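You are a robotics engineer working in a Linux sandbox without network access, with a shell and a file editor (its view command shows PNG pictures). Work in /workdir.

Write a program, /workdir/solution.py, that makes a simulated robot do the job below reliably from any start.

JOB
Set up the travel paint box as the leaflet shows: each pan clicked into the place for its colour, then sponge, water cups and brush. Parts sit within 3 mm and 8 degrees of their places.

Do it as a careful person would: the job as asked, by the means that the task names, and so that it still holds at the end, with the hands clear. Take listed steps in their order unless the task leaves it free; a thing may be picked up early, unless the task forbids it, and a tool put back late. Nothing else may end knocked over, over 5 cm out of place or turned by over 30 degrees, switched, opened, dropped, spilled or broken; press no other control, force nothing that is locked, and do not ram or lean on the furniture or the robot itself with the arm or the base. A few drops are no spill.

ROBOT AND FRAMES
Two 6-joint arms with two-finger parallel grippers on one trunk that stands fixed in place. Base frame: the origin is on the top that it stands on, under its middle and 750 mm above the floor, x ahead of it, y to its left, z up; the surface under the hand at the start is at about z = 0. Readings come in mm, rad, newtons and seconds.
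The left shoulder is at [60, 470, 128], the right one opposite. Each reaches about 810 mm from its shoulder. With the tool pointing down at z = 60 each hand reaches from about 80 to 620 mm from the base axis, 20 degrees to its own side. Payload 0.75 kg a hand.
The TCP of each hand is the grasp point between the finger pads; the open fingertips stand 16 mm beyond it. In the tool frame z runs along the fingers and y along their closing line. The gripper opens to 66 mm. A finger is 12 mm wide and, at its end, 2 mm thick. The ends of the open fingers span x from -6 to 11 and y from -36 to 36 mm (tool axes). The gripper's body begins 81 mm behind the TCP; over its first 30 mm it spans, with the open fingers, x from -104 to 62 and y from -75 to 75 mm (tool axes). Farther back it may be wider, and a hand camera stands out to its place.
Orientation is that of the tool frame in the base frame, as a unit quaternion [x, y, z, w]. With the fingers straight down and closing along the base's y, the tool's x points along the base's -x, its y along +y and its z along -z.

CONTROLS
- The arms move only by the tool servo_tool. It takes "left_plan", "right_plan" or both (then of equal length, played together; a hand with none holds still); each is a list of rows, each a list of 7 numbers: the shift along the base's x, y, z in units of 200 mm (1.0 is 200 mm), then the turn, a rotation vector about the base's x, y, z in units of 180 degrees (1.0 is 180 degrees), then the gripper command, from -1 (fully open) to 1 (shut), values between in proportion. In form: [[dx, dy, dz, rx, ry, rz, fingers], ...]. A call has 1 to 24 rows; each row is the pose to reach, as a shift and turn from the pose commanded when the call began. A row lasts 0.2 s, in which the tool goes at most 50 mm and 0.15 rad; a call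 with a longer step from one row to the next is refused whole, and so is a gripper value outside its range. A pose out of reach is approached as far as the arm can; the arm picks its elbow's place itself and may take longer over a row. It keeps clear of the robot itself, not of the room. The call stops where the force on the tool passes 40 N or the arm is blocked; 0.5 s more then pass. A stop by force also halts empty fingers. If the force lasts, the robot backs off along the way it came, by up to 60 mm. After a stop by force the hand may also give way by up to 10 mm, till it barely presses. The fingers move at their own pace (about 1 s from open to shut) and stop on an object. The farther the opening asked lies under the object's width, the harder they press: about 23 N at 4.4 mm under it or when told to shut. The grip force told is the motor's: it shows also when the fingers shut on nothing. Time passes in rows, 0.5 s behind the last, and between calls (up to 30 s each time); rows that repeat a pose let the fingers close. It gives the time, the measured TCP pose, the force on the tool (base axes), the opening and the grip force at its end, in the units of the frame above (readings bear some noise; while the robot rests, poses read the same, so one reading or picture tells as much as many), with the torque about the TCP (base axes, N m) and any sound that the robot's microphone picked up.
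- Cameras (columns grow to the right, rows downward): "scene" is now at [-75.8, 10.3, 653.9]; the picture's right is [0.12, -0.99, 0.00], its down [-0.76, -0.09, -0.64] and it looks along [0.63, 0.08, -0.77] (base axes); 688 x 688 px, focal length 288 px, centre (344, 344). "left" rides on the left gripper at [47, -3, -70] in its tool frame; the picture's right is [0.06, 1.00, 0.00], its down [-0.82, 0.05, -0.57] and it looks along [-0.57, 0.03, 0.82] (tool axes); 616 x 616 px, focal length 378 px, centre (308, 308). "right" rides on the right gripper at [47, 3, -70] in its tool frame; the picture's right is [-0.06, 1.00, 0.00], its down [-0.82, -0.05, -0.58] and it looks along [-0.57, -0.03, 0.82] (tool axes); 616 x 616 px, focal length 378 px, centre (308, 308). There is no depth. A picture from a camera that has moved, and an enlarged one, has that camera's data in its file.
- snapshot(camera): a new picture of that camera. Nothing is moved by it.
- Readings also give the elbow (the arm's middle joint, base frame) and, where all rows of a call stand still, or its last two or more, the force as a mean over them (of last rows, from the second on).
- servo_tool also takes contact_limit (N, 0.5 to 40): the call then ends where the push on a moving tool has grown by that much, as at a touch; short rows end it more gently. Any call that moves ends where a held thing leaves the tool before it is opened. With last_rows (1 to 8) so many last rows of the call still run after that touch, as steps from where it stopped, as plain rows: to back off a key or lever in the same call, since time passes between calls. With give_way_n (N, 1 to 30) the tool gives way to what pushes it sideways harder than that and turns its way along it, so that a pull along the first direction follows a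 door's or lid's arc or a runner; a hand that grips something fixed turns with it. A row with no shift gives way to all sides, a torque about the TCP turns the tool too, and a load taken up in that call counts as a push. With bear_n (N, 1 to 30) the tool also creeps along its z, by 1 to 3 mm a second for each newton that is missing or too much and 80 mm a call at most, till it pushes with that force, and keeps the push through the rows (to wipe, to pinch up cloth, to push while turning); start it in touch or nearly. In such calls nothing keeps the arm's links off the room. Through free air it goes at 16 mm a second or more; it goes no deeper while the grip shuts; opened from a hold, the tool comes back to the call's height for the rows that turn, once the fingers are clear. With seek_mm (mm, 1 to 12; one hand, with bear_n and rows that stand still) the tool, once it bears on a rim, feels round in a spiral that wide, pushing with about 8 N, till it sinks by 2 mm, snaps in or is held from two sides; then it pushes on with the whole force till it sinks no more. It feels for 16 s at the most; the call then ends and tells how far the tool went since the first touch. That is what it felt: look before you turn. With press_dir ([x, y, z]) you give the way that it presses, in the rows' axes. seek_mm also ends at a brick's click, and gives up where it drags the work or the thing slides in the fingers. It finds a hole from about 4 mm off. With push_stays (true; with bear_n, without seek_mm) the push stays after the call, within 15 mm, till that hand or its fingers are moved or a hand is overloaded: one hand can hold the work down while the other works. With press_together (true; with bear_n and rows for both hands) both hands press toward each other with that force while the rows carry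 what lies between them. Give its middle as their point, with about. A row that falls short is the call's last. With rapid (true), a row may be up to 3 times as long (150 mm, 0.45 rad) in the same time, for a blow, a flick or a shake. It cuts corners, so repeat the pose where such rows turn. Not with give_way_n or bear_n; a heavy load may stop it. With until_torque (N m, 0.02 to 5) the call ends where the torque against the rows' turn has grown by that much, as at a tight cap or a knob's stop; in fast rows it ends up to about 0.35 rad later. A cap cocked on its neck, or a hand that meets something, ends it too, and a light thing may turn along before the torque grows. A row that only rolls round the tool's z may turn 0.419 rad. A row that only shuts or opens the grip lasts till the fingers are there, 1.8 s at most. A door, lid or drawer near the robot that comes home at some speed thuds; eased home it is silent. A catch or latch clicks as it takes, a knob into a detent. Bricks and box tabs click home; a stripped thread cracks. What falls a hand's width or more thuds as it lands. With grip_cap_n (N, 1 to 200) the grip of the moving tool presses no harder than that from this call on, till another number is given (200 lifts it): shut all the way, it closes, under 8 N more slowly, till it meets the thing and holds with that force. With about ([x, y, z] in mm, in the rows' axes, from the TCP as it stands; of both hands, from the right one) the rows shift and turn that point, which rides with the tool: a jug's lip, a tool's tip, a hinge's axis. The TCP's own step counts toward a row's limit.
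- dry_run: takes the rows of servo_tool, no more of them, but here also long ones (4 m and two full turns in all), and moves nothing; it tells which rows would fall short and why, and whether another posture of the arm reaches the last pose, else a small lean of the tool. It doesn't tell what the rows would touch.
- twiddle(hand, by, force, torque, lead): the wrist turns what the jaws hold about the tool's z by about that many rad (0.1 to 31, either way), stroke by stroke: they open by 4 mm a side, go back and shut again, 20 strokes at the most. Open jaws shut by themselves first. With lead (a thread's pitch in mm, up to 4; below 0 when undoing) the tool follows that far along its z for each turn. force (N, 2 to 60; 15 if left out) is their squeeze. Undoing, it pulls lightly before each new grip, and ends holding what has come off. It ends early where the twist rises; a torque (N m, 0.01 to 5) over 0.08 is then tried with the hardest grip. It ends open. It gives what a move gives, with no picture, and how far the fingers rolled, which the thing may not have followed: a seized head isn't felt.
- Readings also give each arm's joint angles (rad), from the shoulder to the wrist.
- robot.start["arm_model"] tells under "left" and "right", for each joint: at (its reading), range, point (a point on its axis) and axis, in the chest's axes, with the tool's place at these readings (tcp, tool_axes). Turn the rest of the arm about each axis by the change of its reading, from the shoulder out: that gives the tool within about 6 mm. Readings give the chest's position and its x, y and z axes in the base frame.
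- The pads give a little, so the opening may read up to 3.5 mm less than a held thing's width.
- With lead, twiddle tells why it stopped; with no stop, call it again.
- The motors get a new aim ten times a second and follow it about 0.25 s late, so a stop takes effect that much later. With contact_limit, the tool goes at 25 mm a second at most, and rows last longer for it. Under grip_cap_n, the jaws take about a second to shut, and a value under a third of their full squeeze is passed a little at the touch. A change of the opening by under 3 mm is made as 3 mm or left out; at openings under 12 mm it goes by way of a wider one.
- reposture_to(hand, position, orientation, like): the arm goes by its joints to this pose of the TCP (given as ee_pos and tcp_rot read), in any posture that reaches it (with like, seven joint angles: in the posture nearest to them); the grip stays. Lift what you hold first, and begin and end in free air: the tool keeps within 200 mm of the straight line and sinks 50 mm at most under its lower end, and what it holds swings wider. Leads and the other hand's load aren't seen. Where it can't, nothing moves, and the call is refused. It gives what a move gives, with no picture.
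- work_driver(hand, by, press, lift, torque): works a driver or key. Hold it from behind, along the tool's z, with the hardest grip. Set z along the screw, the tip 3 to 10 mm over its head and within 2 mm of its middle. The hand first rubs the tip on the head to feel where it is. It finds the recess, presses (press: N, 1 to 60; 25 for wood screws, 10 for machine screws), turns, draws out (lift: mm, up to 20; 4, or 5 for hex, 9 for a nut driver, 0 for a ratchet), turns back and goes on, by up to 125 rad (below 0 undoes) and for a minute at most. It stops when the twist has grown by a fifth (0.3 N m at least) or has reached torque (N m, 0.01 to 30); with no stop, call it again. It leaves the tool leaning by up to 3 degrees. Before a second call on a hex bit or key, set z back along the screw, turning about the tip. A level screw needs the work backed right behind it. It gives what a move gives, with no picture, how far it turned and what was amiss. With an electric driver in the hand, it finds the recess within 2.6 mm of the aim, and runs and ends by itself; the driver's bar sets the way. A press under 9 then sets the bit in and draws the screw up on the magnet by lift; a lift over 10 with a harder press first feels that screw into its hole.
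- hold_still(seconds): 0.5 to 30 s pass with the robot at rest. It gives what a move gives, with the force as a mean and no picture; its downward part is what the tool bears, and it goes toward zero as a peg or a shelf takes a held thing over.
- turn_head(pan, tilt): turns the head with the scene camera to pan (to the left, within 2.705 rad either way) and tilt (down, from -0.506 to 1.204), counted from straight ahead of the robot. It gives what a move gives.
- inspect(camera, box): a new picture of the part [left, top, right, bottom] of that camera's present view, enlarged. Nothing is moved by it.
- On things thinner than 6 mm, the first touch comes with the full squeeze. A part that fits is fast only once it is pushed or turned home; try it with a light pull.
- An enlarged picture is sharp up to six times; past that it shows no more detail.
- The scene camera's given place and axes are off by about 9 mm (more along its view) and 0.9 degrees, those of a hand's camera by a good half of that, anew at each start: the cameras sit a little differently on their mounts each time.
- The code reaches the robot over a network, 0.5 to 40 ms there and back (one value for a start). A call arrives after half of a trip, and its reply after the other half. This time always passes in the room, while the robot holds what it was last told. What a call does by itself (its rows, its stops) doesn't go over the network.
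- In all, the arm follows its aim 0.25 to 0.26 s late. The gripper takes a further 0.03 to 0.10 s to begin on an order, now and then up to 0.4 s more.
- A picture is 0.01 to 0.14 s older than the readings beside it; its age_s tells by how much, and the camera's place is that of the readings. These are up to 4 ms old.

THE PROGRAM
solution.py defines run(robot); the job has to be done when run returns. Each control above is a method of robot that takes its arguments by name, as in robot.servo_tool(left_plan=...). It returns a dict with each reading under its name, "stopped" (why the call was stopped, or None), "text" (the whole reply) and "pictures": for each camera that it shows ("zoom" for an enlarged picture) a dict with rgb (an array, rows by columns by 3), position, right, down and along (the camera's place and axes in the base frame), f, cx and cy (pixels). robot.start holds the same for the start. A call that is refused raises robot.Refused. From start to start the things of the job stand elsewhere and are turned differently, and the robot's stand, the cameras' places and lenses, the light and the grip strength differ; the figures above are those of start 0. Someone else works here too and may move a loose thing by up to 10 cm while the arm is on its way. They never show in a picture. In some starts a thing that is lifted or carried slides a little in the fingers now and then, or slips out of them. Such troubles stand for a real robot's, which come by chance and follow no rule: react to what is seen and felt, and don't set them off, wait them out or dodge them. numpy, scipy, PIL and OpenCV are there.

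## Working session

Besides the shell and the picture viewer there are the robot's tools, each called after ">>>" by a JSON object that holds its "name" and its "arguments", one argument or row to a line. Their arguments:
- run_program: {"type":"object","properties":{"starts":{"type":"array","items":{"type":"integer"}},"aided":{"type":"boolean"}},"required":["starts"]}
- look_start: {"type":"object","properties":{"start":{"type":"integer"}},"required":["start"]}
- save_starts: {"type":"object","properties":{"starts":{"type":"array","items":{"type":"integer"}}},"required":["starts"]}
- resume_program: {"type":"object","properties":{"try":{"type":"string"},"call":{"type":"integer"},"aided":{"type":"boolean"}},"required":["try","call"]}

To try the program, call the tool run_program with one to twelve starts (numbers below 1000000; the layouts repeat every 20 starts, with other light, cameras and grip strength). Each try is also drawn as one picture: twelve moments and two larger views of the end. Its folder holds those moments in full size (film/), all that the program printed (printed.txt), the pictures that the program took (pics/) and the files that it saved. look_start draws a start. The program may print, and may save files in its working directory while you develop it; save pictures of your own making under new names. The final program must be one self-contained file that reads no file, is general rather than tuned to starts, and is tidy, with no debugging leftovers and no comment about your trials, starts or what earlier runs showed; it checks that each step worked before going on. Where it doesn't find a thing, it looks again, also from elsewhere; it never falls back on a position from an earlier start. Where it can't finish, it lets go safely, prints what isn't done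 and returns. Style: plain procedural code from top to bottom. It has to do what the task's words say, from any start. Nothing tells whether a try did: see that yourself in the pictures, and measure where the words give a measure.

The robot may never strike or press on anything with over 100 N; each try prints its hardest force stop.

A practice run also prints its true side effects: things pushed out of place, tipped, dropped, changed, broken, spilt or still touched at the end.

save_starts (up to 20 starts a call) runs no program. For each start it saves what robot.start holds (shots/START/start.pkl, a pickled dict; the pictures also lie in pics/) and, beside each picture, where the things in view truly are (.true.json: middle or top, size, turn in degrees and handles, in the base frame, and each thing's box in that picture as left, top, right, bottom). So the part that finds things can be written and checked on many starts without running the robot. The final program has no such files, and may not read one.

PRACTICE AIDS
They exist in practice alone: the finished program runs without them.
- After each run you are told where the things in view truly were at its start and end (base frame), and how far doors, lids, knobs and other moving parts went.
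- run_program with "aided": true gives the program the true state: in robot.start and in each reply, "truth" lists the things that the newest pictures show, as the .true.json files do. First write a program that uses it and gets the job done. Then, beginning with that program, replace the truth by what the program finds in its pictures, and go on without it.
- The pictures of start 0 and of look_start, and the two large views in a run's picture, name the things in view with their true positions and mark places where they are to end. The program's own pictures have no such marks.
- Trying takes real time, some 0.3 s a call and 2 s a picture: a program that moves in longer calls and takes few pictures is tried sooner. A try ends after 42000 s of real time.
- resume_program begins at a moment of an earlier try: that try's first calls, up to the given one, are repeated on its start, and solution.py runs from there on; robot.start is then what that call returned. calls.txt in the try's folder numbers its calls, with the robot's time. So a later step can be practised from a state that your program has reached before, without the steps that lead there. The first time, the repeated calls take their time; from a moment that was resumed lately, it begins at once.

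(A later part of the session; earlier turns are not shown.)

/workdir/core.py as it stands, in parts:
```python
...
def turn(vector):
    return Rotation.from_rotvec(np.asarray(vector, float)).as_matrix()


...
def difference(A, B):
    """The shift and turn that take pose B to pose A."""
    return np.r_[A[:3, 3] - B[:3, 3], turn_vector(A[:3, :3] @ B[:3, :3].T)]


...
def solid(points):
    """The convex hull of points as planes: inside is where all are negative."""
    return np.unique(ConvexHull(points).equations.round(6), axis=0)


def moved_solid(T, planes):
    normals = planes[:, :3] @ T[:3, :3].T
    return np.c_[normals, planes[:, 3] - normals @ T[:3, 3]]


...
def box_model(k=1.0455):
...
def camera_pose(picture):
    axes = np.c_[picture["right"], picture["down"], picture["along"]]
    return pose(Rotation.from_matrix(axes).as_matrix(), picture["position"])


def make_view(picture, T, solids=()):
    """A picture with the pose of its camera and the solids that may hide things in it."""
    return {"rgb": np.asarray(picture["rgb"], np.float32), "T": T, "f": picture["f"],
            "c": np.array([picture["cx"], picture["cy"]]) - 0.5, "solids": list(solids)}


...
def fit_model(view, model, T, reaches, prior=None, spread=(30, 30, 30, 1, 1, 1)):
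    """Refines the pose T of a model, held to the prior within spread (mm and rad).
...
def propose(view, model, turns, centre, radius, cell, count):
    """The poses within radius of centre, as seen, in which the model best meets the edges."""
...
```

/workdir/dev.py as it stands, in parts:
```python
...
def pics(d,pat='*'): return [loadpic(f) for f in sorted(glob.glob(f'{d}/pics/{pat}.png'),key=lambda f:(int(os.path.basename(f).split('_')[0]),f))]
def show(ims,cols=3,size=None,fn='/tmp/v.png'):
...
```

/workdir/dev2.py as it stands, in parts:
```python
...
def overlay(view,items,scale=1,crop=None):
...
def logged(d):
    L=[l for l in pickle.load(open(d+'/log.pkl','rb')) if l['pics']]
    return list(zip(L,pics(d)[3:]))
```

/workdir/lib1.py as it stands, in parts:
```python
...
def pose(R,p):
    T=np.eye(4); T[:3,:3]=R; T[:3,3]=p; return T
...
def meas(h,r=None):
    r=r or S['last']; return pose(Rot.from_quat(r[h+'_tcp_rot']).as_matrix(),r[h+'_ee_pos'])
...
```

```bash
cd /workdir && cat src/p4_motion.py devhook.py dev.py dev2.py exp.py
```

```text
# ---------------------------------------------------------------- moving the arms
# "Read" poses and angles are those that the motors tell; "true" ones are corrected by the
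# calibration. The aim is the pose last commanded; the joints trail it by their friction.

def read_pose(cell, hand):
    reply = cell["reply"]
    return pose(Rotation.from_quat(reply[hand + "_tcp_rot"]).as_matrix(), reply[hand + "_ee_pos"])


def read_angles(cell, hand, T=None):
    """The joint angles, refined by the tool pose, which reads finer than they do."""
    T = read_pose(cell, hand) if T is None else T
    q = np.delete(np.array(cell["reply"][hand + "_joint angles"], float), 2)
    for _ in range(2):
        now, J = forward(hand, q)
        weight = np.array([1, 1, 1, 200, 200, 200])
        J = J * weight[:, None]
        q = q + np.linalg.solve(J.T @ J + 25 * np.eye(6), J.T @ (difference(T, now) * weight))
    return q


def weight_torques(hand, q):
    """The torque (N m) that the arm's own weight puts on each joint."""
    T, J = forward(hand, q)
    torques = -0.9 * (J[2] + np.cross(J[3:].T, -110 * T[:3, 2])[:, 2])
    fore = 0.45 * 300 * np.sin(q[1] + q[2])
    torques[1:3] += fore + 1.2 * (59.55 * np.cos(q[1]) + 300 * np.sin(q[1])), fore
    return torques * 0.00981


def send(cell, control, **arguments):
    reply = getattr(cell["robot"], control)(**arguments)
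    cell["reply"] = reply
    return reply


def play(cell, hand, poses, grip=None, **options):
    """Runs the aim through the poses, in as few calls as their number allows."""
    arm = cell[hand]
    arm["grip"] = arm["grip"] if grip is None else grip
    for first in range(0, len(poses), 24):
        part = poses[first:first + 24]
        rows = [(difference(T, arm["aim"]) / (200, 200, 200, np.pi, np.pi, np.pi)).tolist() + [arm["grip"]]
                for T in part]
        reply = send(cell, "servo_tool", **{hand + "_plan": rows}, **options)
        arm["aim"] = part[-1]
        if reply["stopped"]:
            break
    return reply


def straight(hand, q0, q1, pace=40):
    """Poses that take the tool in a straight line between two postures, with the roll unwound."""
    A, B = forward(hand, q0)[0], forward(hand, q1)[0]
    n = int(np.linalg.norm(B[:3, 3] - A[:3, 3]) / pace) + 1
    while True:
        poses = []
        for t in np.arange(1, n) / n:
            z = unit((1 - t) * A[:3, 2] + t * B[:3, 2])
            x = unit(np.cross(EY, z) if abs(z[1]) < 0.9 else np.cross(EX, z))
            q = backward(hand, pose(np.c_[x, np.cross(z, x), z], (1 - t) * A[:3, 3] + t * B[:3, 3]))
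            between = (1 - t) * q0 + t * q1
            poses.append(forward(hand, between if q is None else np.r_[q[:5], between[5]])[0])
        poses.append(B)
        steps = np.array([difference(Q, P) for P, Q in zip([A] + poses, poses)])
        excess = max(np.linalg.norm(steps[:, :3], axis=1).max() / 48, np.linalg.norm(steps[:, 3:], axis=1).max() / 0.14)
        if excess <= 1 or n > 200:
            return poses
        n = int(n * excess) + 1


import pickle, time
LOG=[]
def send(cell, control, **arguments):
    reply = getattr(cell["robot"], control)(**arguments)
    cell["reply"] = reply
    d={k:v for k,v in reply.items() if k!='pictures'}; d.update(control=control,args=arguments,tag=cell.get('tag'),pics={},aim={h:cell[h]['aim'].copy() for h in SIDE}); LOG.append(d)
    return reply
def save(): pickle.dump(LOG,open('log.pkl','wb'))
import numpy as np, cv2, json, glob, pickle, os
np.set_printoptions(linewidth=200,suppress=True,precision=2)
def loadpic(fn):
    p=json.load(open(fn[:-4]+'.json'))
    for k in ('position','right','down','along'): p[k]=np.array(p[k])
    p['rgb']=cv2.imread(fn)[:,:,::-1].copy(); p['fn']=fn
    return p
def pics(d,pat='*'): return [loadpic(f) for f in sorted(glob.glob(f'{d}/pics/{pat}.png'),key=lambda f:(int(os.path.basename(f).split('_')[0]),f))]
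def show(ims,cols=3,size=None,fn='/tmp/v.png'):
    ims=[cv2.resize(i,(size,size),interpolation=cv2.INTER_AREA) if size else i for i in ims]
    H=max(i.shape[0] for i in ims);W=max(i.shape[1] for i in ims)
    cols=min(cols,len(ims)); rows=(len(ims)+cols-1)//cols
    M=np.zeros((rows*H,cols*W,3),np.uint8)
    for k,i in enumerate(ims):
        if i.ndim==2: i=np.dstack([i]*3)
        M[k//cols*H:k//cols*H+i.shape[0],k%cols*W:k%cols*W+i.shape[1]]=i
    cv2.imwrite(fn,M[:,:,::-1])
from scipy.spatial.transform import Rotation as Rot
def camT(p):
    T=np.eye(4); T[:3,:3]=Rot.from_matrix(np.c_[p['right'],p['down'],p['along']]).as_matrix(); T[:3,3]=p['position']; return T
def proj(p,T,X):
    c=(X-T[:3,3])@T[:3,:3]; return c[...,:2]/c[...,2:]*p['f']+[p['cx']-.5,p['cy']-.5]
def rect(p,T,z,x0,x1,y0,y1,s):
    xs=np.arange(x1,x0,-1/s); ys=np.arange(y1,y0,-1/s)
    X=np.stack(np.broadcast_arrays(xs[:,None],ys[None,:],z),-1).astype(float)
    u=proj(p,T,X).astype(np.float32)
    return cv2.remap(p['rgb'],u[...,0],u[...,1],cv2.INTER_CUBIC)
from dev import loadpic,pics,show,glob,pickle,json,os
from core import *
def overlay(view,items,scale=1,crop=None):
    im=np.uint8(view['rgb']).copy()
    if scale!=1: im=cv2.resize(im,None,fx=scale,fy=scale,interpolation=cv2.INTER_CUBIC)
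    for model,T,col in items:
        m=model[facing(model,apply(inverse(T),view['T'][:3,3]))]
        if not len(m): continue
        X=apply(T,m[:,:3]); X=X[in_sight(view,X)]
        for u in project(view,X): cv2.circle(im,tuple(int(a) for a in np.round(((u+.5)*scale-.5)*8)),9,col,-1,cv2.LINE_AA,3)
    if crop is not None:
        X,w=crop; u=(project(view,np.array(X,float))*scale); r=w*scale*view['f']/np.linalg.norm(X-view['T'][:3,3])
        im=cv2.getRectSubPix(im,(int(2*r),int(2*r)),(float(u[0]),float(u[1])))
    return im
def logged(d):
    L=[l for l in pickle.load(open(d+'/log.pkl','rb')) if l['pics']]
    return list(zip(L,pics(d)[3:]))
def run(robot):
    cell=dict(robot=robot,reply=robot.start)
    for h in SIDE: cell[h]=dict(aim=read_pose(cell,h),grip=-1.)
    rng=np.random.default_rng(1); out=[]
    for h,s in SIDE.items():
        T=pose(DOWN,[300,480*s,300])
        q=read_angles(cell,h); play(cell,h,straight(h,q,backward(h,shifted(read_pose(cell,h),[0,0,60]))))
        r=send(cell,'reposture_to',hand=h,position=T[:3,3].tolist(),orientation=Rotation.from_matrix(T[:3,:3]).as_quat().tolist()); cell[h]['aim']=T
    for h,s in SIDE.items():
        for i in range(14):
            while True:
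                p=rng.uniform([170,-30,100],[400,420,160])*[1,s,1]
                q=backward(h,pose(turn(rng.uniform(-1.5,1.5)*EZ)@turn(rng.uniform(-.4,.4)*EY)@DOWN,p))
                if q is not None and abs(q[5])<2.8 and q[2]>.7: break
            for k in range(6):
                qq=q+rng.choice([-1,1],6)*rng.uniform(.02,.05,6)*(k>0)*[1,1,.7,1,1,1]
                q0=read_angles(cell,h); a0=backward(h,cell[h]['aim'])
                r=play(cell,h,straight(h,a0,qq)); q1=read_angles(cell,h)
                r=play(cell,h,[cell[h]['aim']]*3); q2=read_angles(cell,h)
                out.append((h,q0,a0,qq,q1,q2,r['stopped']))
        play(cell,h,straight(h,backward(h,cell[h]['aim']),backward(h,pose(DOWN,[300,480*s,300]))))
    pickle.dump(out,open('out.pkl','wb')); save()
```

View /workdir/start0/pics/000_scene.png

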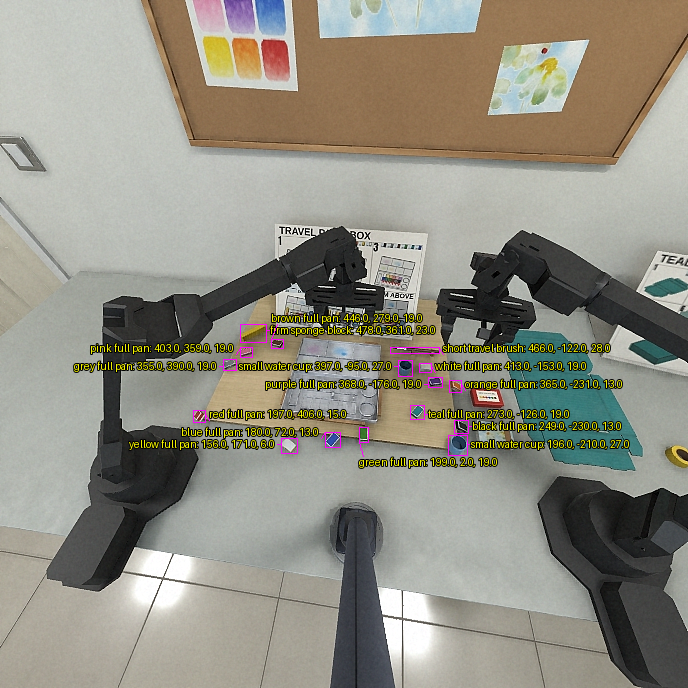

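```bash
cd /workdir && cat cal0.py lib1.py stats.py && ls runs runs/004_start0/pics runs/006_start0 && cat shots/0/pics/000_scene.true.json | head -c 2500
```

```text
from boxfit0 import *
d='runs/006_start0'
L=[l for l in pickle.load(open(d+'/log.pkl','rb')) if l['pics']]
Ps=pics(d)[3:]; V=[(l,p) for l,p in zip(L,Ps) if l['tag']=='box']
P,Ts=pickle.load(open('boxfit1.pkl','rb'))
D=[]
for (l,p),T in zip(V,Ts):
    h=l['cam']; tool=meas(h,l['state']); D.append((h,camT(p),T,joints(h,l['state']),np.linalg.inv(tool)@camT(p)))
HE={}
for h in('left','right'):
    hs=[d[4] for d in D if d[0]==h]; HE[h]=pose(Rot.from_matrix([x[:3,:3] for x in hs]).mean().as_matrix(),np.mean([x[:3,3] for x in hs],0)); print(HE[h].round(4).tolist())
def grav(h,q):
    T,J=fk(h,q,True)
    # torque of point masses: elbow, wrist, hand
    s=1 if h=='left' else -1
    a=q[1]; el=59.55*np.cos(a)+300*np.sin(a); fo=300*np.sin(q[1]+q[2])
    z=T[:3,2]; tau=np.array([ (J[:3,j]+np.cross(J[3:,j],-110*z))@[0,0,-1.] for j in range(6)])*0.9
    tau[1]+=el*(0.4+0.8)+fo*0.45; tau[2]+=fo*0.45
    return tau*9.81/1000
Q=[ik(h,C@np.linalg.inv(HE[h]),q) for h,C,T,q,_ in D]
G=[grav(d[0],q) for d,q in zip(D,Q)]
def f(x,use,sel):
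    out=[]; B=pose(rz(x[3]/100),np.array([292,90,18])+x[:3])
    for (h,C,T,_,_),q,g in zip(D,Q,G):
        o=4 if h=='left' else 22
        dq=x[o:o+6]/100+use*x[o+6:o+12]/100*g
        pred=fk(h,q+dq)@HE[h]@delta(x[o+12:o+18]); true=B@T.copy()
        true=B@pose(T[:3,:3],T[:3,3]*(1+x[40]/100))
        out.append(np.r_[pred[:3,3]-true[:3,3],100*rvec(pred[:3,:3]@true[:3,:3].T)])
    return np.array(out)
for use in (0,1):
    pr=np.r_[1,1,1,1,np.tile(np.r_[[.05]*6,[.1]*6,[.05]*3,[.3]*3],2),.1]
    x=least_squares(lambda x:np.r_[f(x,use,0).ravel(),x*pr*.5],np.zeros(41)).x
    r=f(x,use,0); print('use',use,'rms',np.sqrt((r**2).mean(0)),'box',x[:4],'scale',x[40])
    for o in (4,22): print('  dq deg',np.degrees(x[o:o+6]/100),'flex',x[o+6:o+12],'cam',x[o+12:o+18])
print(np.c_[r,G].round(1))
import numpy as np, time, pickle
from scipy.spatial.transform import Rotation as Rot
DOWN = np.array([[-1.,0,0],[0,1,0],[0,0,-1]])
S={}
LOG=[]
def rot(v): return Rot.from_rotvec(v).as_matrix()
def rvec(R): return Rot.from_matrix(R).as_rotvec()
def rz(a): return rot([0,0,a])
def pose(R,p):
    T=np.eye(4); T[:3,:3]=R; T[:3,3]=p; return T
def fk(h,q,jac=False):
    s=1 if h=='left' else -1
    ax=[(0,0,-s),(0,1,0),(0,1,0),(0,0,-s),(0,1,0),(0,0,-s)]
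    off=[(60,470*s,128),(0,0,0),(59.55,0,300),(0,0,0),(0,0,300),(0,0,0)]
    R=np.eye(3);p=np.zeros(3);A=[];P=[]
    for a,o,t in zip(ax,off,q):
        p=p+R@o; A.append(R@a);P.append(p); R=R@rot(np.array(a)*t)
    p=p+R@[0,0,199.8]
    T=pose(R,p)
    if not jac: return T
    A=np.array(A);P=np.array(P)
    return T,np.hstack([np.cross(A,p-P),A]).T
def ik(h,T,q):
    q=np.array(q,float)
    for i in range(30):
        F,J=fk(h,q,True)
        e=np.r_[T[:3,3]-F[:3,3],rvec(T[:3,:3]@F[:3,:3].T)]
        d=np.linalg.solve(J,e); q+=d*min(1,0.5/max(1e-9,abs(d).max()))
        if abs(d).max()<1e-7: break
    return q
def joints(h,r=None):
    r=r or S['last']; return np.delete(r[h+'_joint angles'],2)
def meas(h,r=None):
    r=r or S['last']; return pose(Rot.from_quat(r[h+'_tcp_rot']).as_matrix(),r[h+'_ee_pos'])
def init(robot):
    S['r']=robot; S['last']=robot.start
    for h in ('left','right'):
        S[h]=dict(T=meas(h),g=-1.)
def note(tag,r,**kw):
    d={k:v for k,v in r.items() if k!='pictures'}; d.update(tag=tag,cmd={h:S[h]['T'].copy() for h in('left','right')},**kw); 
    d['pics']={c:{a:b for a,b in p.items() if a!='rgb'} for c,p in r.get('pictures',{}).items()}
    LOG.append(d)
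def save(): pickle.dump(LOG,open('log.pkl','wb'))
def move(h,p=None,R=None,g=None,step=40,hold=0,tag='',**kw):
    c=S[h]
    p=c['T'][:3,3] if p is None else np.array(p,float); R=c['T'][:3,:3] if R is None else R; g=c['g'] if g is None else g
    while True:
        d=p-c['T'][:3,3]; rv=rvec(R@c['T'][:3,:3].T)
        n=max(1,int(np.ceil(max(np.linalg.norm(d)/step,np.linalg.norm(rv)/0.14))))
        m=min(n,24-hold)
        rows=[list(d*(i+1)/n/200)+list(rv*(i+1)/n/np.pi)+[g] for i in range(m)]
        rows+= [rows[-1]]*hold
        r=S['r'].servo_tool(**{h+'_plan':rows},**kw); S['last']=r
        c['T']=pose(rot(rv*m/n)@c['T'][:3,:3],c['T'][:3,3]+d*m/n); c['g']=g
        note(tag,r,hand=h)
        if m==n or r['stopped']: break
    return r
def movej(h,q,**kw):
    T=fk(h,q); return move(h,T[:3,3],T[:3,:3],**kw)
def snap(cam,box=None,tag=''):
    r=S['r'].snapshot(camera=cam) if box is None else S['r'].inspect(camera=cam,box=box)
    note(tag,r,cam=cam,box=box,state={k:v for k,v in S['last'].items() if k!='pictures'})
    p=r['pictures'][cam if box is None else 'zoom']
    return p
import json,pickle
for s in range(20):
    th={}
    for c in ('scene','left','right'):
        for t in json.load(open(f'shots/{s}/pics/000_{c}.true.json'))['things']:
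            th[(t['name'],tuple(t['centre']))]=t
    st=pickle.load(open(f'shots/{s}/start.pkl','rb'))
    print('== start',s,len(th),st['left_ee_pos'],st['right_ee_pos'],st['head pan, tilt'],st['pictures']['scene']['position'])
    for k,t in sorted(th.items()):
        flag = '' if t['tilt']==0 and t['foot_top_z'][0]>=12 else '   <<<'
        if flag or 'pan' not in t['name']: print('   ',t['name'],t['centre'],t['size'],t['yaw'],t['tilt'],t['foot_top_z'],flag, {a:b for a,b in t.items() if a not in('name','centre','size','yaw','tilt','foot_top_z','box')} or '')
runs:
002_start1
003_start0
004_start0
004_start1
004_start3
004_start8
005_start0
006_start0
007_start0
007_start19
008_start2
008_start9

runs/004_start0/pics:
000_left.json
000_left.png
000_right.json
000_right.png
000_scene.json
000_scene.png
006_scene.json
006_scene.png
007_zoom.json
007_zoom.png
008_zoom.json
008_zoom.png
009_zoom.json
009_zoom.png
010_zoom.json
010_zoom.png
011_zoom.json
011_zoom.png
012_zoom.json
012_zoom.png
013_zoom.json
013_zoom.png

runs/006_start0:
calls.txt
film
film.png
log.pkl
pics
printed.txt
solution.py
{"time_s": 0.0, "things": [{"name": "firm sponge block", "centre": [478.0, 361.0, 23.0], "size": [16.0, 76.0, 20.0], "yaw": -134.0, "tilt": 0, "foot_top_z": [13.0, 33.0], "box": [240, 324, 266, 342]}, {"name": "small water cup", "centre": [397.0, -95.0, 27.0], "size": [34.0, 34.0, 29.0], "yaw": -90.0, "tilt": 0, "foot_top_z": [13.0, 42.0], "box": [398, 360, 412, 376]}, {"name": "small water cup", "centre": [196.0, -210.0, 27.0], "size": [34.0, 34.0, 29.0], "yaw": 40.0, "tilt": 0, "foot_top_z": [13.0, 42.0], "box": [448, 435, 467, 455]}, {"name": "short travel brush", "centre": [466.0, -122.0, 28.0], "size": [142.0, 9.0, 9.0], "yaw": -90.0, "tilt": 9, "foot_top_z": [23.0, 33.0], "box":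 [390, 347, 439, 353]}, {"name": "white full pan", "centre": [413.0, -153.0, 19.0], "size": [19.0, 30.0, 12.0], "yaw": 179.0, "tilt": 0, "foot_top_z": [13.0, 25.0], "box": [419, 363, 431, 372]}, {"name": "yellow full pan", "centre": [156.0, 171.0, 6.0], "size": [19.0, 30.0, 12.0], "yaw": -30.0, "tilt": 180, "foot_top_z": [0.0, 12.0], "box": [281, 438, 297, 453]}, {"name": "orange full pan", "centre": [365.0, -231.0, 13.0], "size": [19.0, 30.0, 12.0], "yaw": 178.0, "tilt": 32, "foot_top_z": [0.0, 26.0], "box": [449, 380, 461, 392]}, {"name": "red full pan", "centre": [197.0, 406.0, 15.0], "size": [19.0, 30.0, 12.0], "yaw": -22.0, "tilt": 39, "foot_top_z": [0.0, 31.0], "box": [193, 410, 205, 422]}, {"name": "pink full pan", "centre": [403.0, 359.0, 19.0], "size": [19.0, 30.0, 12.0], "yaw": 30.0, "tilt": 0, "foot_top_z": [13.0, 25.0], "box": [240, 347, 252, 357]}, {"name": "purple full pan", "centre": [368.0, -176.0, 19.0], "size": [19.0, 30.0, 12.0], "yaw": 17.0, "tilt": 0, "foot_top_z": [13.0, 25.0], "box": [428, 377, 442, 387]}, {"name": "blue full pan", "centre": [180.0, 72.0, 13.0], "size": [19.0, 30.0, 12.0], "yaw": -122.0, "tilt": 27, "foot_top_z": [0.0, 27.0], "box": [325, 432, 340, 447]}, {"name": "teal full pan", "centre": [273.0, -126.0, 19.0], "size": [19.0, 30.0, 12.0], "yaw": -126.0, "tilt": 0, "foot_top_z": [13.0, 25.0], "box": [410, 405, 424, 419]}, {"name": "green full pan", "centre": [199.0, 2.0, 19.0], "size": [19.0, 30.0, 12.0], "yaw": 93.0, "tilt": 0, "foot_top_z": [13.0, 25.0], "box": [359, 427, 368, 442]}, {"name": "brown full pan", "centre": [446.0, 279.0, 19.0], "size": [19.0, 30.0, 12.0], "yaw": -13.0, "tilt": 0, "foot_top_z": [13.0, 25.0], "box": [271, 339, 283, 348]}, {"name": "grey full pan", "centre": [355.0, 390.0, 19.0], "size": [19.0, 30.0,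 12.0],
```

```bash
cd /workdir && python3 -c "
from dev import *
P=pics('runs/004_start0')
show([p['rgb'] for p in P[4:6]],2)
import shutil; shutil.copy('/tmp/v.png','/tmp/v1.png')
P=pics('runs/006_start0')
print(len(P))
show([P[i]['rgb'] for i in (3,8,12,20)],2)
"; cat runs/004_start0/solution.py | tail -30; python3 stats.py | grep -E "==|<<<" | cut -c1-150
```

```text
49
def meas(h):
    r=S['last']; return np.array(r[h+'_ee_pos']),Rot.from_quat(r[h+'_tcp_rot']).as_matrix()
def move(h,p=None,R=None,g=None,step=40,hold=0,**kw):
    c=S[h]
    p=c['p'] if p is None else np.array(p,float); R=c['R'] if R is None else R; g=c['g'] if g is None else g
    while True:
        d=p-c['p']; rv=Rot.from_matrix(R@c['R'].T).as_rotvec()
        n=max(1,int(np.ceil(max(np.linalg.norm(d)/step,np.linalg.norm(rv)/0.14))))
        m=min(n,24-hold)
        rows=[list(d*(i+1)/n/200)+list(rv*(i+1)/n/np.pi)+[g] for i in range(m)]
        rows+= [rows[-1]]*hold
        r=S['r'].servo_tool(**{h+'_plan':rows},**kw); S['last']=r
        c['p']=c['p']+d*m/n; c['R']=Rot.from_rotvec(rv*m/n).as_matrix()@c['R']; c['g']=g
        if m==n or r['stopped']: break
    pm,Rm=meas(h)
    print(h,'cmd',np.round(c['p'],1),'err',np.round(pm-c['p'],1),'roterr',np.round(np.degrees(Rot.from_matrix(Rm@c['R'].T).as_rotvec()),1),'F',r[h+'_wrist_force'],'gap',r[h+'_finger_gap'],r['stopped'],'t',r['time'],list(r.get('pictures',{})))
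    return r
def run(robot):
    init(robot)
    for h,s in (('left',1),('right',-1)):
        move(h,[S[h]['p'][0],S[h]['p'][1],max(280,S[h]['p'][2])],DOWN)
        move(h,[300,s*560,300],DOWN)
    r=robot.snapshot(camera='scene')
    p=r['pictures']['scene']
    def proj(X):
        d=np.array(X)-p['position']; z=d@p['along']
        return np.array([p['cx']+p['f']*(d@p['right'])/z,p['cy']+p['f']*(d@p['down'])/z])
    for X,w in (([560,60,110],90),([300,60,10],160),([240,330,10],75),([240,60,10],75),([240,-210,10],75),([450,330,10],75),([450,-210,10],75)):
        u=proj(X)
        r=robot.inspect(camera='scene',box=[int(u[0]-w),int(u[1]-w),int(u[0]+w),int(u[1]+w)])
== start 0 16 [347.7, 69.7, 220.7] [305.0, -180.5, 255.8] [0.12, 0.878] [-75.8  10.3 653.9]
    black full pan [249.0, -230.0, 13.0] [19.0, 30.0, 12.0] 0.0 34 [0.0, 26.0]    <<< 
    blue full pan [180.0, 72.0, 13.0] [19.0, 30.0, 12.0] -122.0 27 [0.0, 27.0]    <<< 
    orange full pan [365.0, -231.0, 13.0] [19.0, 30.0, 12.0] 178.0 32 [0.0, 26.0]    <<< 
    red full pan [197.0, 406.0, 15.0] [19.0, 30.0, 12.0] -22.0 39 [0.0, 31.0]    <<< 
    short travel brush [466.0, -122.0, 28.0] [142.0, 9.0, 9.0] -90.0 9 [23.0, 33.0]    <<< 
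    yellow full pan [156.0, 171.0, 6.0] [19.0, 30.0, 12.0] -30.0 180 [0.0, 12.0]    <<< 
== start 1 16 [336.9, 110.1, 221.4] [328.4, -131.5, 222.1] [0.298, 1.03] [-88.9  21.9 641.8]
    firm sponge block [180.0, 164.0, 19.0] [16.0, 76.0, 20.0] 136.0 18 [0.0, 38.0]    <<< 
    grey full pan [287.0, 464.0, 12.0] [19.0, 30.0, 12.0] -1.0 27 [0.0, 24.0]    <<< 
    pink full pan [166.0, 367.0, 10.0] [19.0, 30.0, 12.0] -33.0 90 [0.0, 19.0]    <<< 
    red full pan [370.0, 462.0, 6.0] [19.0, 30.0, 12.0] 96.0 0 [0.0, 12.0]    <<< 
    short travel brush [466.0, -72.0, 28.0] [142.0, 9.0, 9.0] -90.0 9 [23.0, 33.0]    <<< 
    small water cup [175.0, -149.0, 20.0] [34.0, 34.0, 29.0] 74.0 27 [-2.0, 43.0]    <<< 
== start 2 16 [337.8, 108.0, 259.4] [317.6, -156.7, 222.4] [0.176, 0.948] [-80.9  14.  648.1]
    black full pan [175.0, -53.0, 10.0] [19.0, 30.0, 12.0] 145.0 90 [0.0, 19.0]    <<< 
    short travel brush [466.0, -122.0, 28.0] [142.0, 9.0, 9.0] -90.0 9 [23.0, 33.0]    <<< 
== start 3 16 [325.0, 140.9, 222.4] [266.0, -116.2, 278.1] [0.208, 1.012] [-86.   15.6 643. ]
    grey full pan [208.0, 406.0, 16.0] [19.0, 30.0, 12.0] 23.0 40 [0.0, 31.0]    <<< 
    purple full pan [171.0, 21.0, 10.0] [19.0, 30.0, 12.0] 76.0 90 [0.0, 19.0]    <<< 
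    red full pan [340.0, 413.0, 6.0] [19.0, 30.0, 12.0] 79.0 0 [0.0, 12.0]    <<< 
    short travel brush [466.0, -122.0, 28.0] [142.0, 9.0, 9.0] -90.0 9 [23.0, 33.0]    <<< 
    small water cup [157.0, -140.0, 17.0] [34.0, 34.0, 29.0] 88.0 90 [-7.0, 41.0]    <<< 
== start 4 16 [336.9, 109.1, 221.5] [305.6, -178.6, 276.2] [0.176, 1.026] [-86.5  13.1 642.1]
    black full pan [208.0, -239.0, 6.0] [19.0, 30.0, 12.0] 14.0 0 [0.0, 12.0]    <<< 
    blue full pan [425.0, 419.0, 10.0] [19.0, 30.0, 12.0] 126.0 90 [0.0, 19.0]    <<< 
    green full pan [177.0, -91.0, 12.0] [19.0, 30.0, 12.0] -122.0 24 [0.0, 25.0]    <<< 
    grey full pan [171.0, 108.0, 10.0] [19.0, 30.0, 12.0] 0.0 90 [0.0, 19.0]    <<< 
    orange full pan [167.0, -50.0, 10.0] [19.0, 30.0, 12.0] -167.0 90 [0.0, 19.0]    <<< 
    short travel brush [466.0, -122.0, 28.0] [142.0, 9.0, 9.0] -90.0 9 [23.0, 33.0]    <<< 
    teal full pan [433.0, -241.0, 6.0] [19.0, 30.0, 12.0] -178.0 0 [0.0, 12.0]    <<< 
== start 5 16 [349.9, 57.7, 220.6] [364.7, -204.5, 222.4] [0.101, 0.92] [-78.2   8.2 650.3]
    black full pan [292.0, -227.0, 15.0] [19.0, 30.0, 12.0] -26.0 36 [0.0, 30.0]    <<< 
    brown full pan [181.0, 385.0, 6.0] [19.0, 30.0, 12.0] -179.0 0 [0.0, 12.0]    <<< 
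    grey full pan [177.0, 208.0, 12.0] [19.0, 30.0, 12.0] 124.0 24 [0.0, 25.0]    <<< 
    orange full pan [420.0, -233.0, 6.0] [19.0, 30.0, 12.0] -101.0 0 [0.0, 12.0]    <<< 
    pink full pan [178.0, 105.0, 12.0] [19.0, 30.0, 12.0] -90.0 28 [0.0, 24.0]    <<< 
    short travel brush [466.0, -122.0, 28.0] [142.0, 9.0, 9.0] -90.0 9 [23.0, 33.0]    <<< 
== start 6 16 [331.4, 125.6, 221.1] [317.2, -156.7, 221.7] [0.096, 0.883] [-75.8   8.1 653.5]
    green full pan [338.0, -234.0, 12.0] [19.0, 30.0, 12.0] -3.0 28 [0.0, 25.0]    <<< 
    pink full pan [179.0, 120.0, 10.0] [19.0, 30.0, 12.0] -167.0 90 [0.0, 19.0]    <<< 
    red full pan [389.0, 422.0, 10.0] [19.0, 30.0, 12.0] 141.0 90 [0.0, 19.0]    <<< 
    short travel brush [466.0, -122.0, 28.0] [142.0, 9.0, 9.0] -90.0 9 [23.0, 33.0]    <<< 
== start 7 16 [316.0, 161.5, 291.3] [332.5, -121.4, 221.7] [0.227, 1.021] [-86.8  16.8 642.5]
    green full pan [410.0, -240.0, 10.0] [19.0, 30.0, 12.0] -149.0 90 [0.0, 19.0]    <<< 
    pink full pan [174.0, 229.0, 10.0] [19.0, 30.0, 12.0] -47.0 90 [0.0, 19.0]    <<< 
    purple full pan [179.0, 159.0, 12.0] [19.0, 30.0, 12.0] 91.0 29 [0.0, 25.0]    <<< 
    short travel brush [466.0, -122.0, 28.0] [142.0, 9.0, 9.0] -90.0 9 [23.0, 33.0]    <<< 
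    teal full pan [174.0, -11.0, 6.0] [19.0, 30.0, 12.0] 6.0 0 [0.0, 12.0]    <<< 
    yellow full pan [246.0, 413.0, 6.0] [19.0, 30.0, 12.0] 92.0 0 [0.0, 12.0]    <<< 
== start 8 16 [395.7, 469.5, 203.8] [291.5, -364.3, 342.4] [0.01, 0.942] [-79.4   0.8 648.5]
    firm sponge block [169.0, 204.0, 8.0] [16.0, 76.0, 20.0] -167.0 90 [0.0, 16.0]    <<< 
    orange full pan [379.0, -328.0, 14.0] [19.0, 30.0, 12.0] -180.0 37 [0.0, 27.0]    <<< 
    pink full pan [181.0, 315.0, 6.0] [19.0, 30.0, 12.0] 148.0 0 [0.0, 12.0]    <<< 
    short travel brush [467.0, -222.0, 28.0] [142.0, 9.0, 9.0] -90.0 9 [23.0, 33.0]    <<< 
    teal full pan [183.0, -330.0, 6.0] [19.0, 30.0, 12.0] -135.0 0 [0.0, 12.0]    <<< 
== start 9 16 [348.1, 65.4, 220.9] [349.1, -315.9, 275.2] [0.051, 1.093] [-90.6   3.5 637.3]
    red full pan [173.0, 297.0, 10.0] [19.0, 30.0, 12.0] 175.0 90 [0.0, 19.0]    <<< 
    short travel brush [466.0, -222.0, 28.0] [142.0, 9.0, 9.0] -90.0 9 [23.0, 33.0]    <<< 
== start 10 16 [341.0, 98.2, 221.3] [301.1, -186.9, 273.6] [0.143, 1.084] [-90.5  10.  637.8]
    orange full pan [394.0, -243.0, 10.0] [19.0, 30.0, 12.0] 86.0 90 [0.0, 19.0]    <<< 
    short travel brush [466.0, -122.0, 28.0] [142.0, 9.0, 9.0] -90.0 9 [23.0, 33.0]    <<< 
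    white full pan [186.0, 37.0, 15.0] [19.0, 30.0, 12.0] 56.0 39 [0.0, 31.0]    <<< 
== start 11 16 [344.6, 83.6, 220.5] [336.0, -250.2, 275.0] [0.202, 0.962] [-82.3  16.  647. ]
    black full pan [433.0, -232.0, 12.0] [19.0, 30.0, 12.0] 0.0 29 [0.0, 25.0]    <<< 
    brown full pan [410.0, 412.0, 6.0] [19.0, 30.0, 12.0] 80.0 0 [0.0, 12.0]    <<< 
    pink full pan [170.0, 374.0, 10.0] [19.0, 30.0, 12.0] 32.0 90 [0.0, 19.0]    <<< 
    short travel brush [466.0, -122.0, 28.0] [142.0, 9.0, 9.0] -90.0 9 [23.0, 33.0]    <<< 
== start 12 16 [281.9, 69.9, 268.7] [301.3, -185.1, 265.0] [0.026, 0.983] [-82.2   1.9 645.3]
    firm sponge block [206.0, 315.0, 19.0] [16.0, 76.0, 20.0] 165.0 14 [0.0, 38.0]    <<< 
    purple full pan [181.0, 55.0, 13.0] [19.0, 30.0, 12.0] 88.0 33 [0.0, 26.0]    <<< 
    red full pan [280.0, 319.0, 10.0] [19.0, 30.0, 12.0] 130.0 90 [0.0, 19.0]    <<< 
    short travel brush [467.0, -222.0, 28.0] [142.0, 9.0, 9.0] -90.0 9 [23.0, 33.0]    <<< 
    small water cup [414.0, -336.0, 20.0] [34.0, 34.0, 29.0] 65.0 29 [-3.0, 44.0]    <<< 
    teal full pan [208.0, -345.0, 10.0] [19.0, 30.0, 12.0] 104.0 90 [0.0, 19.0]    <<< 
== start 13 16 [328.5, 133.2, 245.8] [362.9, -208.5, 221.9] [0.188, 0.949] [-81.3  15.  647.9]
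    black full pan [173.0, -204.0, 10.0] [19.0, 30.0, 12.0] 32.0 90 [0.0, 19.0]    <<< 
    orange full pan [229.0, -235.0, 6.0] [19.0, 30.0, 12.0] -98.0 0 [0.0, 12.0]    <<< 
    purple full pan [177.0, 165.0, 10.0] [19.0, 30.0, 12.0] -146.0 90 [0.0, 19.0]    <<< 
    red full pan [333.0, 411.0, 13.0] [19.0, 30.0, 12.0] 49.0 29 [0.0, 26.0]    <<< 
    short travel brush [466.0, -122.0, 28.0] [142.0, 9.0, 9.0] -90.0 9 [23.0, 33.0]    <<< 
    small water cup [327.0, -234.0, 21.0] [34.0, 34.0, 29.0] -165.0 31 [-3.0, 44.0]    <<< 
== start 14 16 [395.1, 470.6, 204.2] [369.7, -425.5, 306.8] [0.002, 0.965] [-8.100e+01  2.000e-01  6.468e+02]
    blue full pan [170.0, 77.0, 6.0] [19.0, 30.0, 12.0] -64.0 0 [0.0, 12.0]    <<< 
    firm sponge block [174.0, 301.0, 8.0] [16.0, 76.0, 20.0] 156.0 90 [0.0, 16.0]    <<< 
    short travel brush [467.0, -222.0, 28.0] [142.0, 9.0, 9.0] -90.0 9 [23.0, 33.0]    <<< 
    teal full pan [181.0, -177.0, 13.0] [19.0, 30.0, 12.0] 111.0 29 [0.0, 27.0]    <<< 
== start 15 16 [343.6, 88.3, 221.2] [326.1, -138.8, 275.1] [-0.003, 1.14] [-9.360e+01 -3.000e-01  6.326e+02]
    black full pan [187.0, -26.0, 16.0] [19.0, 30.0, 12.0] 68.0 44 [0.0, 33.0]    <<< 
    pink full pan [182.0, 21.0, 13.0] [19.0, 30.0, 12.0] -88.0 35 [0.0, 27.0]    <<< 
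    short travel brush [466.0, -122.0, 28.0] [142.0, 9.0, 9.0] -90.0 9 [23.0, 33.0]    <<< 
== start 16 16 [289.9, 0.9, 220.4] [309.1, -282.1, 273.3] [-0.099, 1.089] [-90.6  -6.9 637.5]
    firm sponge block [333.0, 307.0, 20.0] [16.0, 76.0, 20.0] -125.0 25 [0.0, 41.0]    <<< 
    orange full pan [396.0, -325.0, 16.0] [19.0, 30.0, 12.0] 27.0 41 [0.0, 32.0]    <<< 
    short travel brush [466.0, -222.0, 28.0] [142.0, 9.0, 9.0] -90.0 9 [23.0, 33.0]    <<< 
    small water cup [152.0, -152.0, 17.0] [34.0, 34.0, 29.0] -85.0 90 [-7.0, 41.0]    <<< 
== start 17 16 [323.0, 145.2, 221.7] [368.2, -199.1, 222.5] [0.086, 0.939] [-79.5   6.9 648.8]
    blue full pan [411.0, 406.0, 15.0] [19.0, 30.0, 12.0] -41.0 40 [0.0, 31.0]    <<< 
    green full pan [184.0, 91.0, 14.0] [19.0, 30.0, 12.0] -89.0 39 [0.0, 28.0]    <<< 
    grey full pan [179.0, 177.0, 13.0] [19.0, 30.0, 12.0] -114.0 26 [0.0, 26.0]    <<< 
    short travel brush [466.0, -122.0, 28.0] [142.0, 9.0, 9.0] -90.0 9 [23.0, 33.0]    <<< 
    yellow full pan [170.0, 276.0, 10.0] [19.0, 30.0, 12.0] -150.0 90 [0.0, 19.0]    <<< 
== start 18 16 [337.3, 110.1, 257.8] [275.3, -91.1, 271.1] [0.148, 0.883] [-76.3  12.5 653.5]
    black full pan [196.0, -235.0, 10.0] [19.0, 30.0, 12.0] 74.0 90 [0.0, 19.0]    <<< 
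    brown full pan [185.0, 292.0, 15.0] [19.0, 30.0, 12.0] 72.0 38 [0.0, 30.0]    <<< 
    green full pan [162.0, 72.0, 6.0] [19.0, 30.0, 12.0] 5.0 180 [0.0, 12.0]    <<< 
    short travel brush [466.0, -122.0, 28.0] [142.0, 9.0, 9.0] -90.0 9 [23.0, 33.0]    <<< 
    white full pan [169.0, -17.0, 10.0] [19.0, 30.0, 12.0] 17.0 90 [0.0, 19.0]    <<< 
== start 19 16 [344.1, 85.7, 257.0] [309.8, -171.1, 265.6] [0.171, 1.031] [-86.9  12.6 641.7]
    black full pan [226.0, -240.0, 10.0] [19.0, 30.0, 12.0] -87.0 90 [0.0, 19.0]    <<< 
    blue full pan [183.0, 123.0, 13.0] [19.0, 30.0, 12.0] 90.0 36 [0.0, 27.0]    <<< 
    brown full pan [177.0, 338.0, 10.0] [19.0, 30.0, 12.0] -176.0 90 [0.0, 19.0]    <<< 
    firm sponge block [243.0, 423.0, 8.0] [16.0, 76.0, 20.0] 145.0 90 [0.0, 16.0]    <<< 
    green full pan [296.0, -235.0, 12.0] [19.0, 30.0, 12.0] -8.0 27 [0.0, 24.0]    <<< 
    purple full pan [176.0, 1.0, 6.0] [19.0, 30.0, 12.0] -90.0 0 [0.0, 12.0]    <<< 
    short travel brush [466.0, -122.0, 28.0] [142.0, 9.0, 9.0] -90.0 9 [23.0, 33.0]    <<< 
    small water cup [157.0, -90.0, 17.0] [34.0, 34.0, 29.0] -87.0 90 [-4.0, 39.0]    <<< 
    teal full pan [358.0, -245.0, 10.0] [19.0, 30.0, 12.0] 113.0 90 [0.0, 19.0]    <<< 
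    yellow full pan [180.0, 244.0, 13.0] [19.0, 30.0, 12.0] 136.0 29 [0.0, 27.0]    <<< 
```

View /tmp/v1.png

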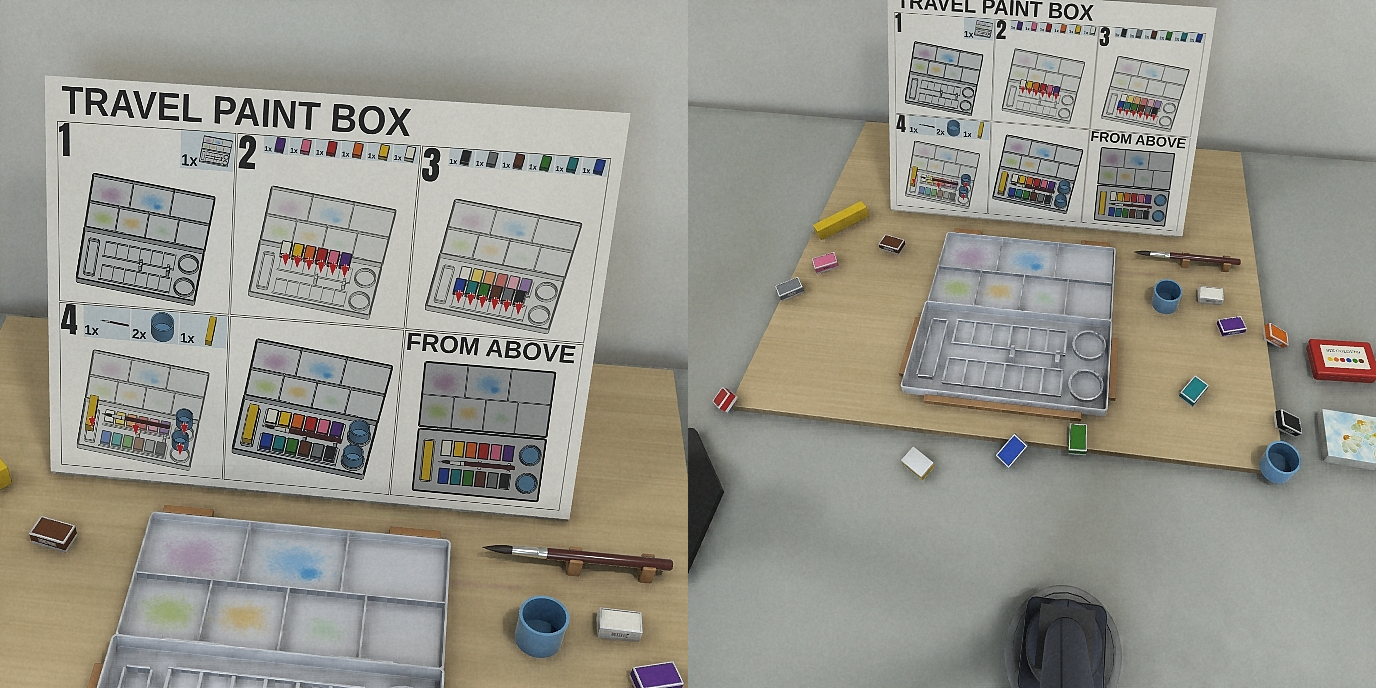

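View /tmp/v.png

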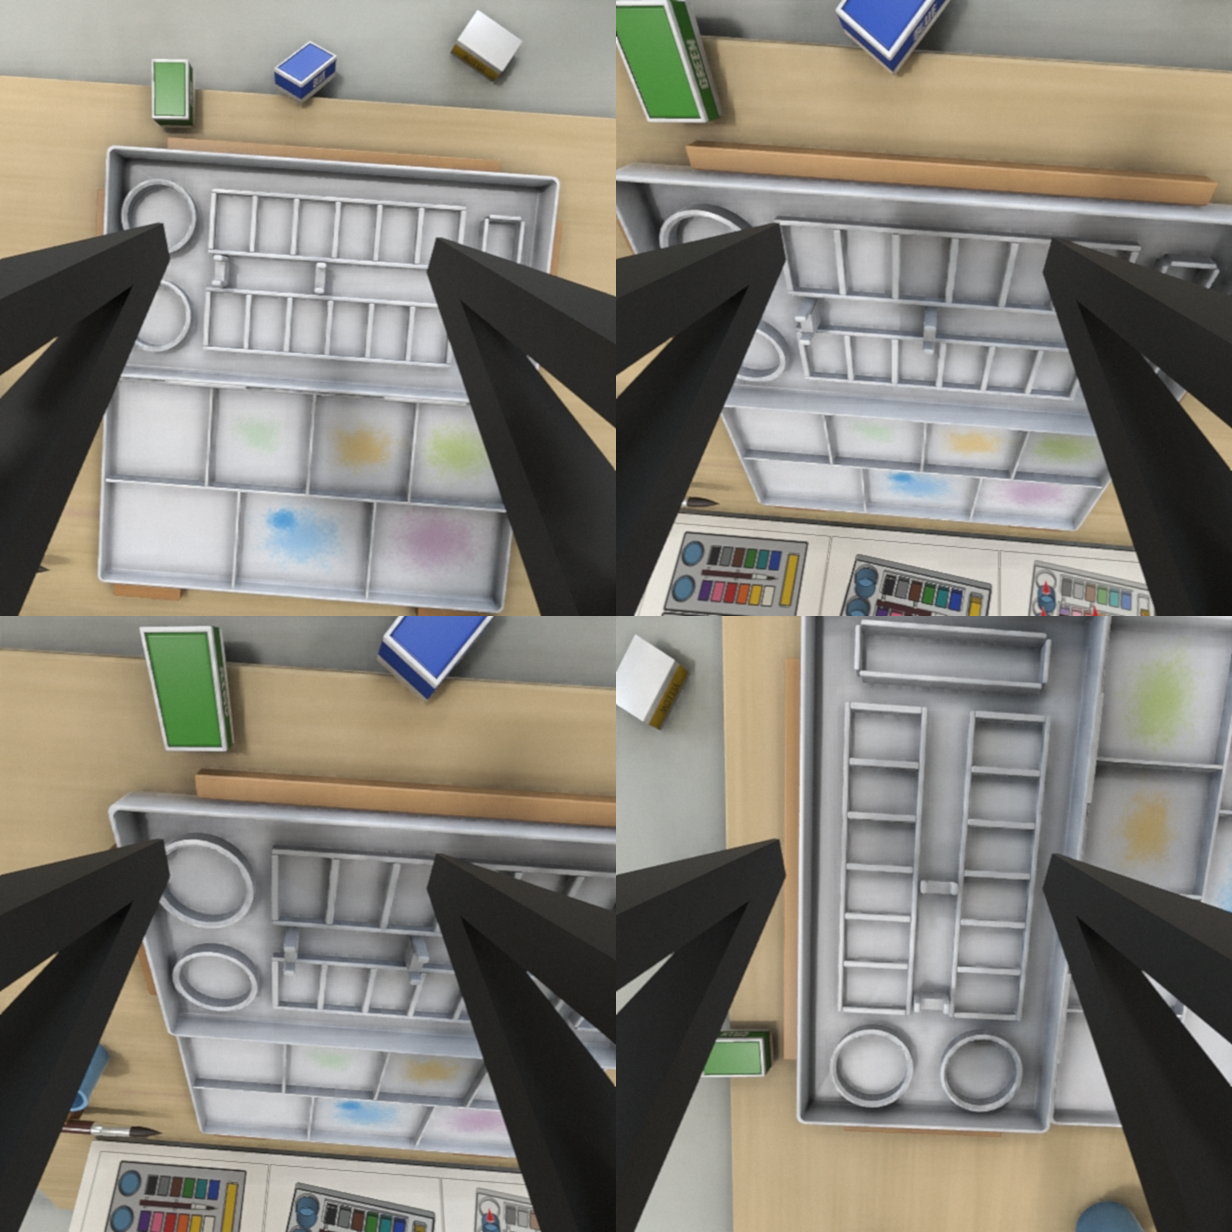

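```bash
cd /workdir && cat > t_box.py <<'E'
from dev2 import *
import time
BOX=box_model()
def finger_points(gap):
    out=[]
    for s in (1,-1):
        P=np.array([(-1,0,16),(9,0,16),(-1,1.6,16),(9,1.6,16),(-12.1,3,-14.6),(14.9,3,-14.6),(14.9,15.3,-14.6),(-12.1,15.3,-14.6),(-30,3,-81),(28,3,-81),(-30,42,-81),(28,42,-81)])
        out.append(P*(1,s,1)+(0,s*gap/2,0))
    return out
def find_box(view,guess,radius,wobble):
    steps=np.arange(-wobble,wobble+.01,.05)
    turns=np.array([turn((a,b,c))@guess[:3,:3] for a in steps[::2] for b in steps[::2] for c in steps])
    best=[]
    for T in propose(view,BOX,turns,guess[:3,3],radius,3.5,6):
        best.append(fit_model(view,BOX,T,(7,5,3,2,1,1),spread=(20,20,20,.05,.05,.05)))
    return sorted(best,key=lambda b:-b[1])
d='runs/006_start0'
from lib1 import meas
ims=[]
for l,p in logged(d):
    if l['tag']!='box': continue
    h=l['cam']; tool=meas(h,l['state'])
    v=make_view(p,camera_pose(p),[moved_solid(tool,solid(P)) for P in finger_points(66)])
    t=time.time()
    r=find_box(v,pose(p=(292+8,90-9,18)),45,.1)
    print(h,'%.2f'%(time.time()-t),difference(r[0][0],pose(p=(292,90,18)))*[1,1,1,57,57,57],[(round(b[1],2),int(b[2])) for b in r])
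    ims.append(overlay(v,[(BOX,r[0][0],(255,0,0))]))
show([ims[i] for i in (0,5,9,17,22,27)],3)
E
python3 t_box.py
```

```text
left 0.20 [-1.1   9.4   3.52  1.46  2.44 -0.67] [(np.float64(0.87), 1589)]
left 0.16 [ 0.53  7.18  3.96  1.41  2.27 -0.66] [(np.float64(0.88), 1433)]
left 0.20 [ 2.96 10.71 -1.36  2.05  1.16  0.2 ] [(np.float64(0.85), 1445), (np.float64(0.16), 1489)]
left 0.23 [ 3.78  9.86 -1.75  2.07  1.23  0.27] [(np.float64(0.88), 1255), (np.float64(0.8), 1235), (np.float64(0.16), 1338)]
left 0.22 [ 3.49  9.54 -3.49  2.01  1.4   0.3 ] [(np.float64(0.85), 1026), (np.float64(0.44), 1207), (np.float64(0.24), 1156)]
left 0.23 [4.03 9.16 0.47 2.18 1.25 0.3 ] [(np.float64(0.88), 1083), (np.float64(0.34), 1278), (np.float64(0.17), 1157)]
left 0.21 [ 0.56 11.71 -0.49  2.24  1.39  0.2 ] [(np.float64(0.86), 1426), (np.float64(0.24), 1450)]
left 0.21 [ 0.48 13.61 -1.15  2.28  1.54  0.11] [(np.float64(0.86), 1563), (np.float64(0.36), 1605)]
left 0.26 [ 1.93 12.2  -2.25  2.24  1.44  0.24] [(np.float64(0.86), 1321), (np.float64(0.37), 1366), (np.float64(0.17), 1371)]
left 0.21 [ 0.71 11.28 -0.85  2.13  1.7   0.25] [(np.float64(0.88), 1517), (np.float64(0.36), 1560)]
left 0.20 [ 1.69 11.79 -0.02  2.34  1.04  0.14] [(np.float64(0.79), 1014), (np.float64(0.23), 1378)]
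left 0.17 [ 2.84 13.59 -2.39 -2.42 -0.69  0.23] [(np.float64(0.29), 1864)]
left 0.21 [-3.49 10.08 -3.6   1.44  2.16 -0.29] [(np.float64(0.91), 1482), (np.float64(0.39), 1529)]
left 0.21 [ 4.31 14.69 -4.18  2.36  0.94  1.12] [(np.float64(0.89), 1641), (np.float64(0.34), 1707)]
left 0.21 [-2.51 10.98  0.54  1.82  2.17 -0.41] [(np.float64(0.91), 1590), (np.float64(0.35), 1636)]
left 0.21 [ 1.06 13.56  0.24  2.17  1.54  0.16] [(np.float64(0.83), 1601), (np.float64(0.18), 1635)]
left 0.16 [ 2.98 13.74  1.44  2.21  1.29  0.2 ] [(np.float64(0.84), 1543)]
left 0.20 [ 0.76 13.86  0.22  2.37  1.48  0.31] [(np.float64(0.83), 1343), (np.float64(0.35), 1451)]
left 0.16 [ 2.09 10.37 -1.08  2.01  1.42  0.33] [(np.float64(0.85), 1540)]
left 0.16 [ 3.83 10.02  0.09  1.94  1.07  0.32] [(np.float64(0.83), 1587)]
left 0.21 [ 5.64 11.33  0.91  2.03  0.98  0.43] [(np.float64(0.8), 1604), (np.float64(0.65), 1487)]
left 0.20 [ 6.75 10.57  0.67  2.    0.84  0.35] [(np.float64(0.81), 1343), (np.float64(0.68), 1244)]
left 0.21 [6.52 9.47 0.11 1.87 1.41 0.4 ] [(np.float64(0.78), 1186), (np.float64(0.69), 1035)]
left 0.23 [ 1.75  6.51 -2.28  1.09  1.9  -0.37] [(np.float64(0.81), 1854), (np.float64(0.26), 1915)]
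right 0.19 [-8.15 -9.66 -1.38 -2.02  2.54  4.43] [(np.float64(0.86), 1098), (np.float64(0.18), 1353)]
right 0.30 [ -7.09 -13.76   1.76  -1.53   3.13   4.59] [(np.float64(0.85), 1294), (np.float64(0.29), 1451), (np.float64(0.18), 1393), (np.float64(0.16), 1516)]
right 0.22 [ -5.42 -12.87   1.74  -1.67   3.51   4.67] [(np.float64(0.82), 1740), (np.float64(0.15), 1874)]
right 0.17 [  0.65 -11.26   1.28  -1.78   3.42   4.45] [(np.float64(0.81), 1447)]
right 0.21 [  5.44 -14.77   1.64  -1.42   2.04   4.72] [(np.float64(0.84), 1200), (np.float64(0.15), 1157)]
right 0.24 [  7.45 -13.37  -0.14  -1.02   0.71   4.35] [(np.float64(0.87), 1043), (np.float64(0.23), 1108), (np.float64(0.16), 990)]
```

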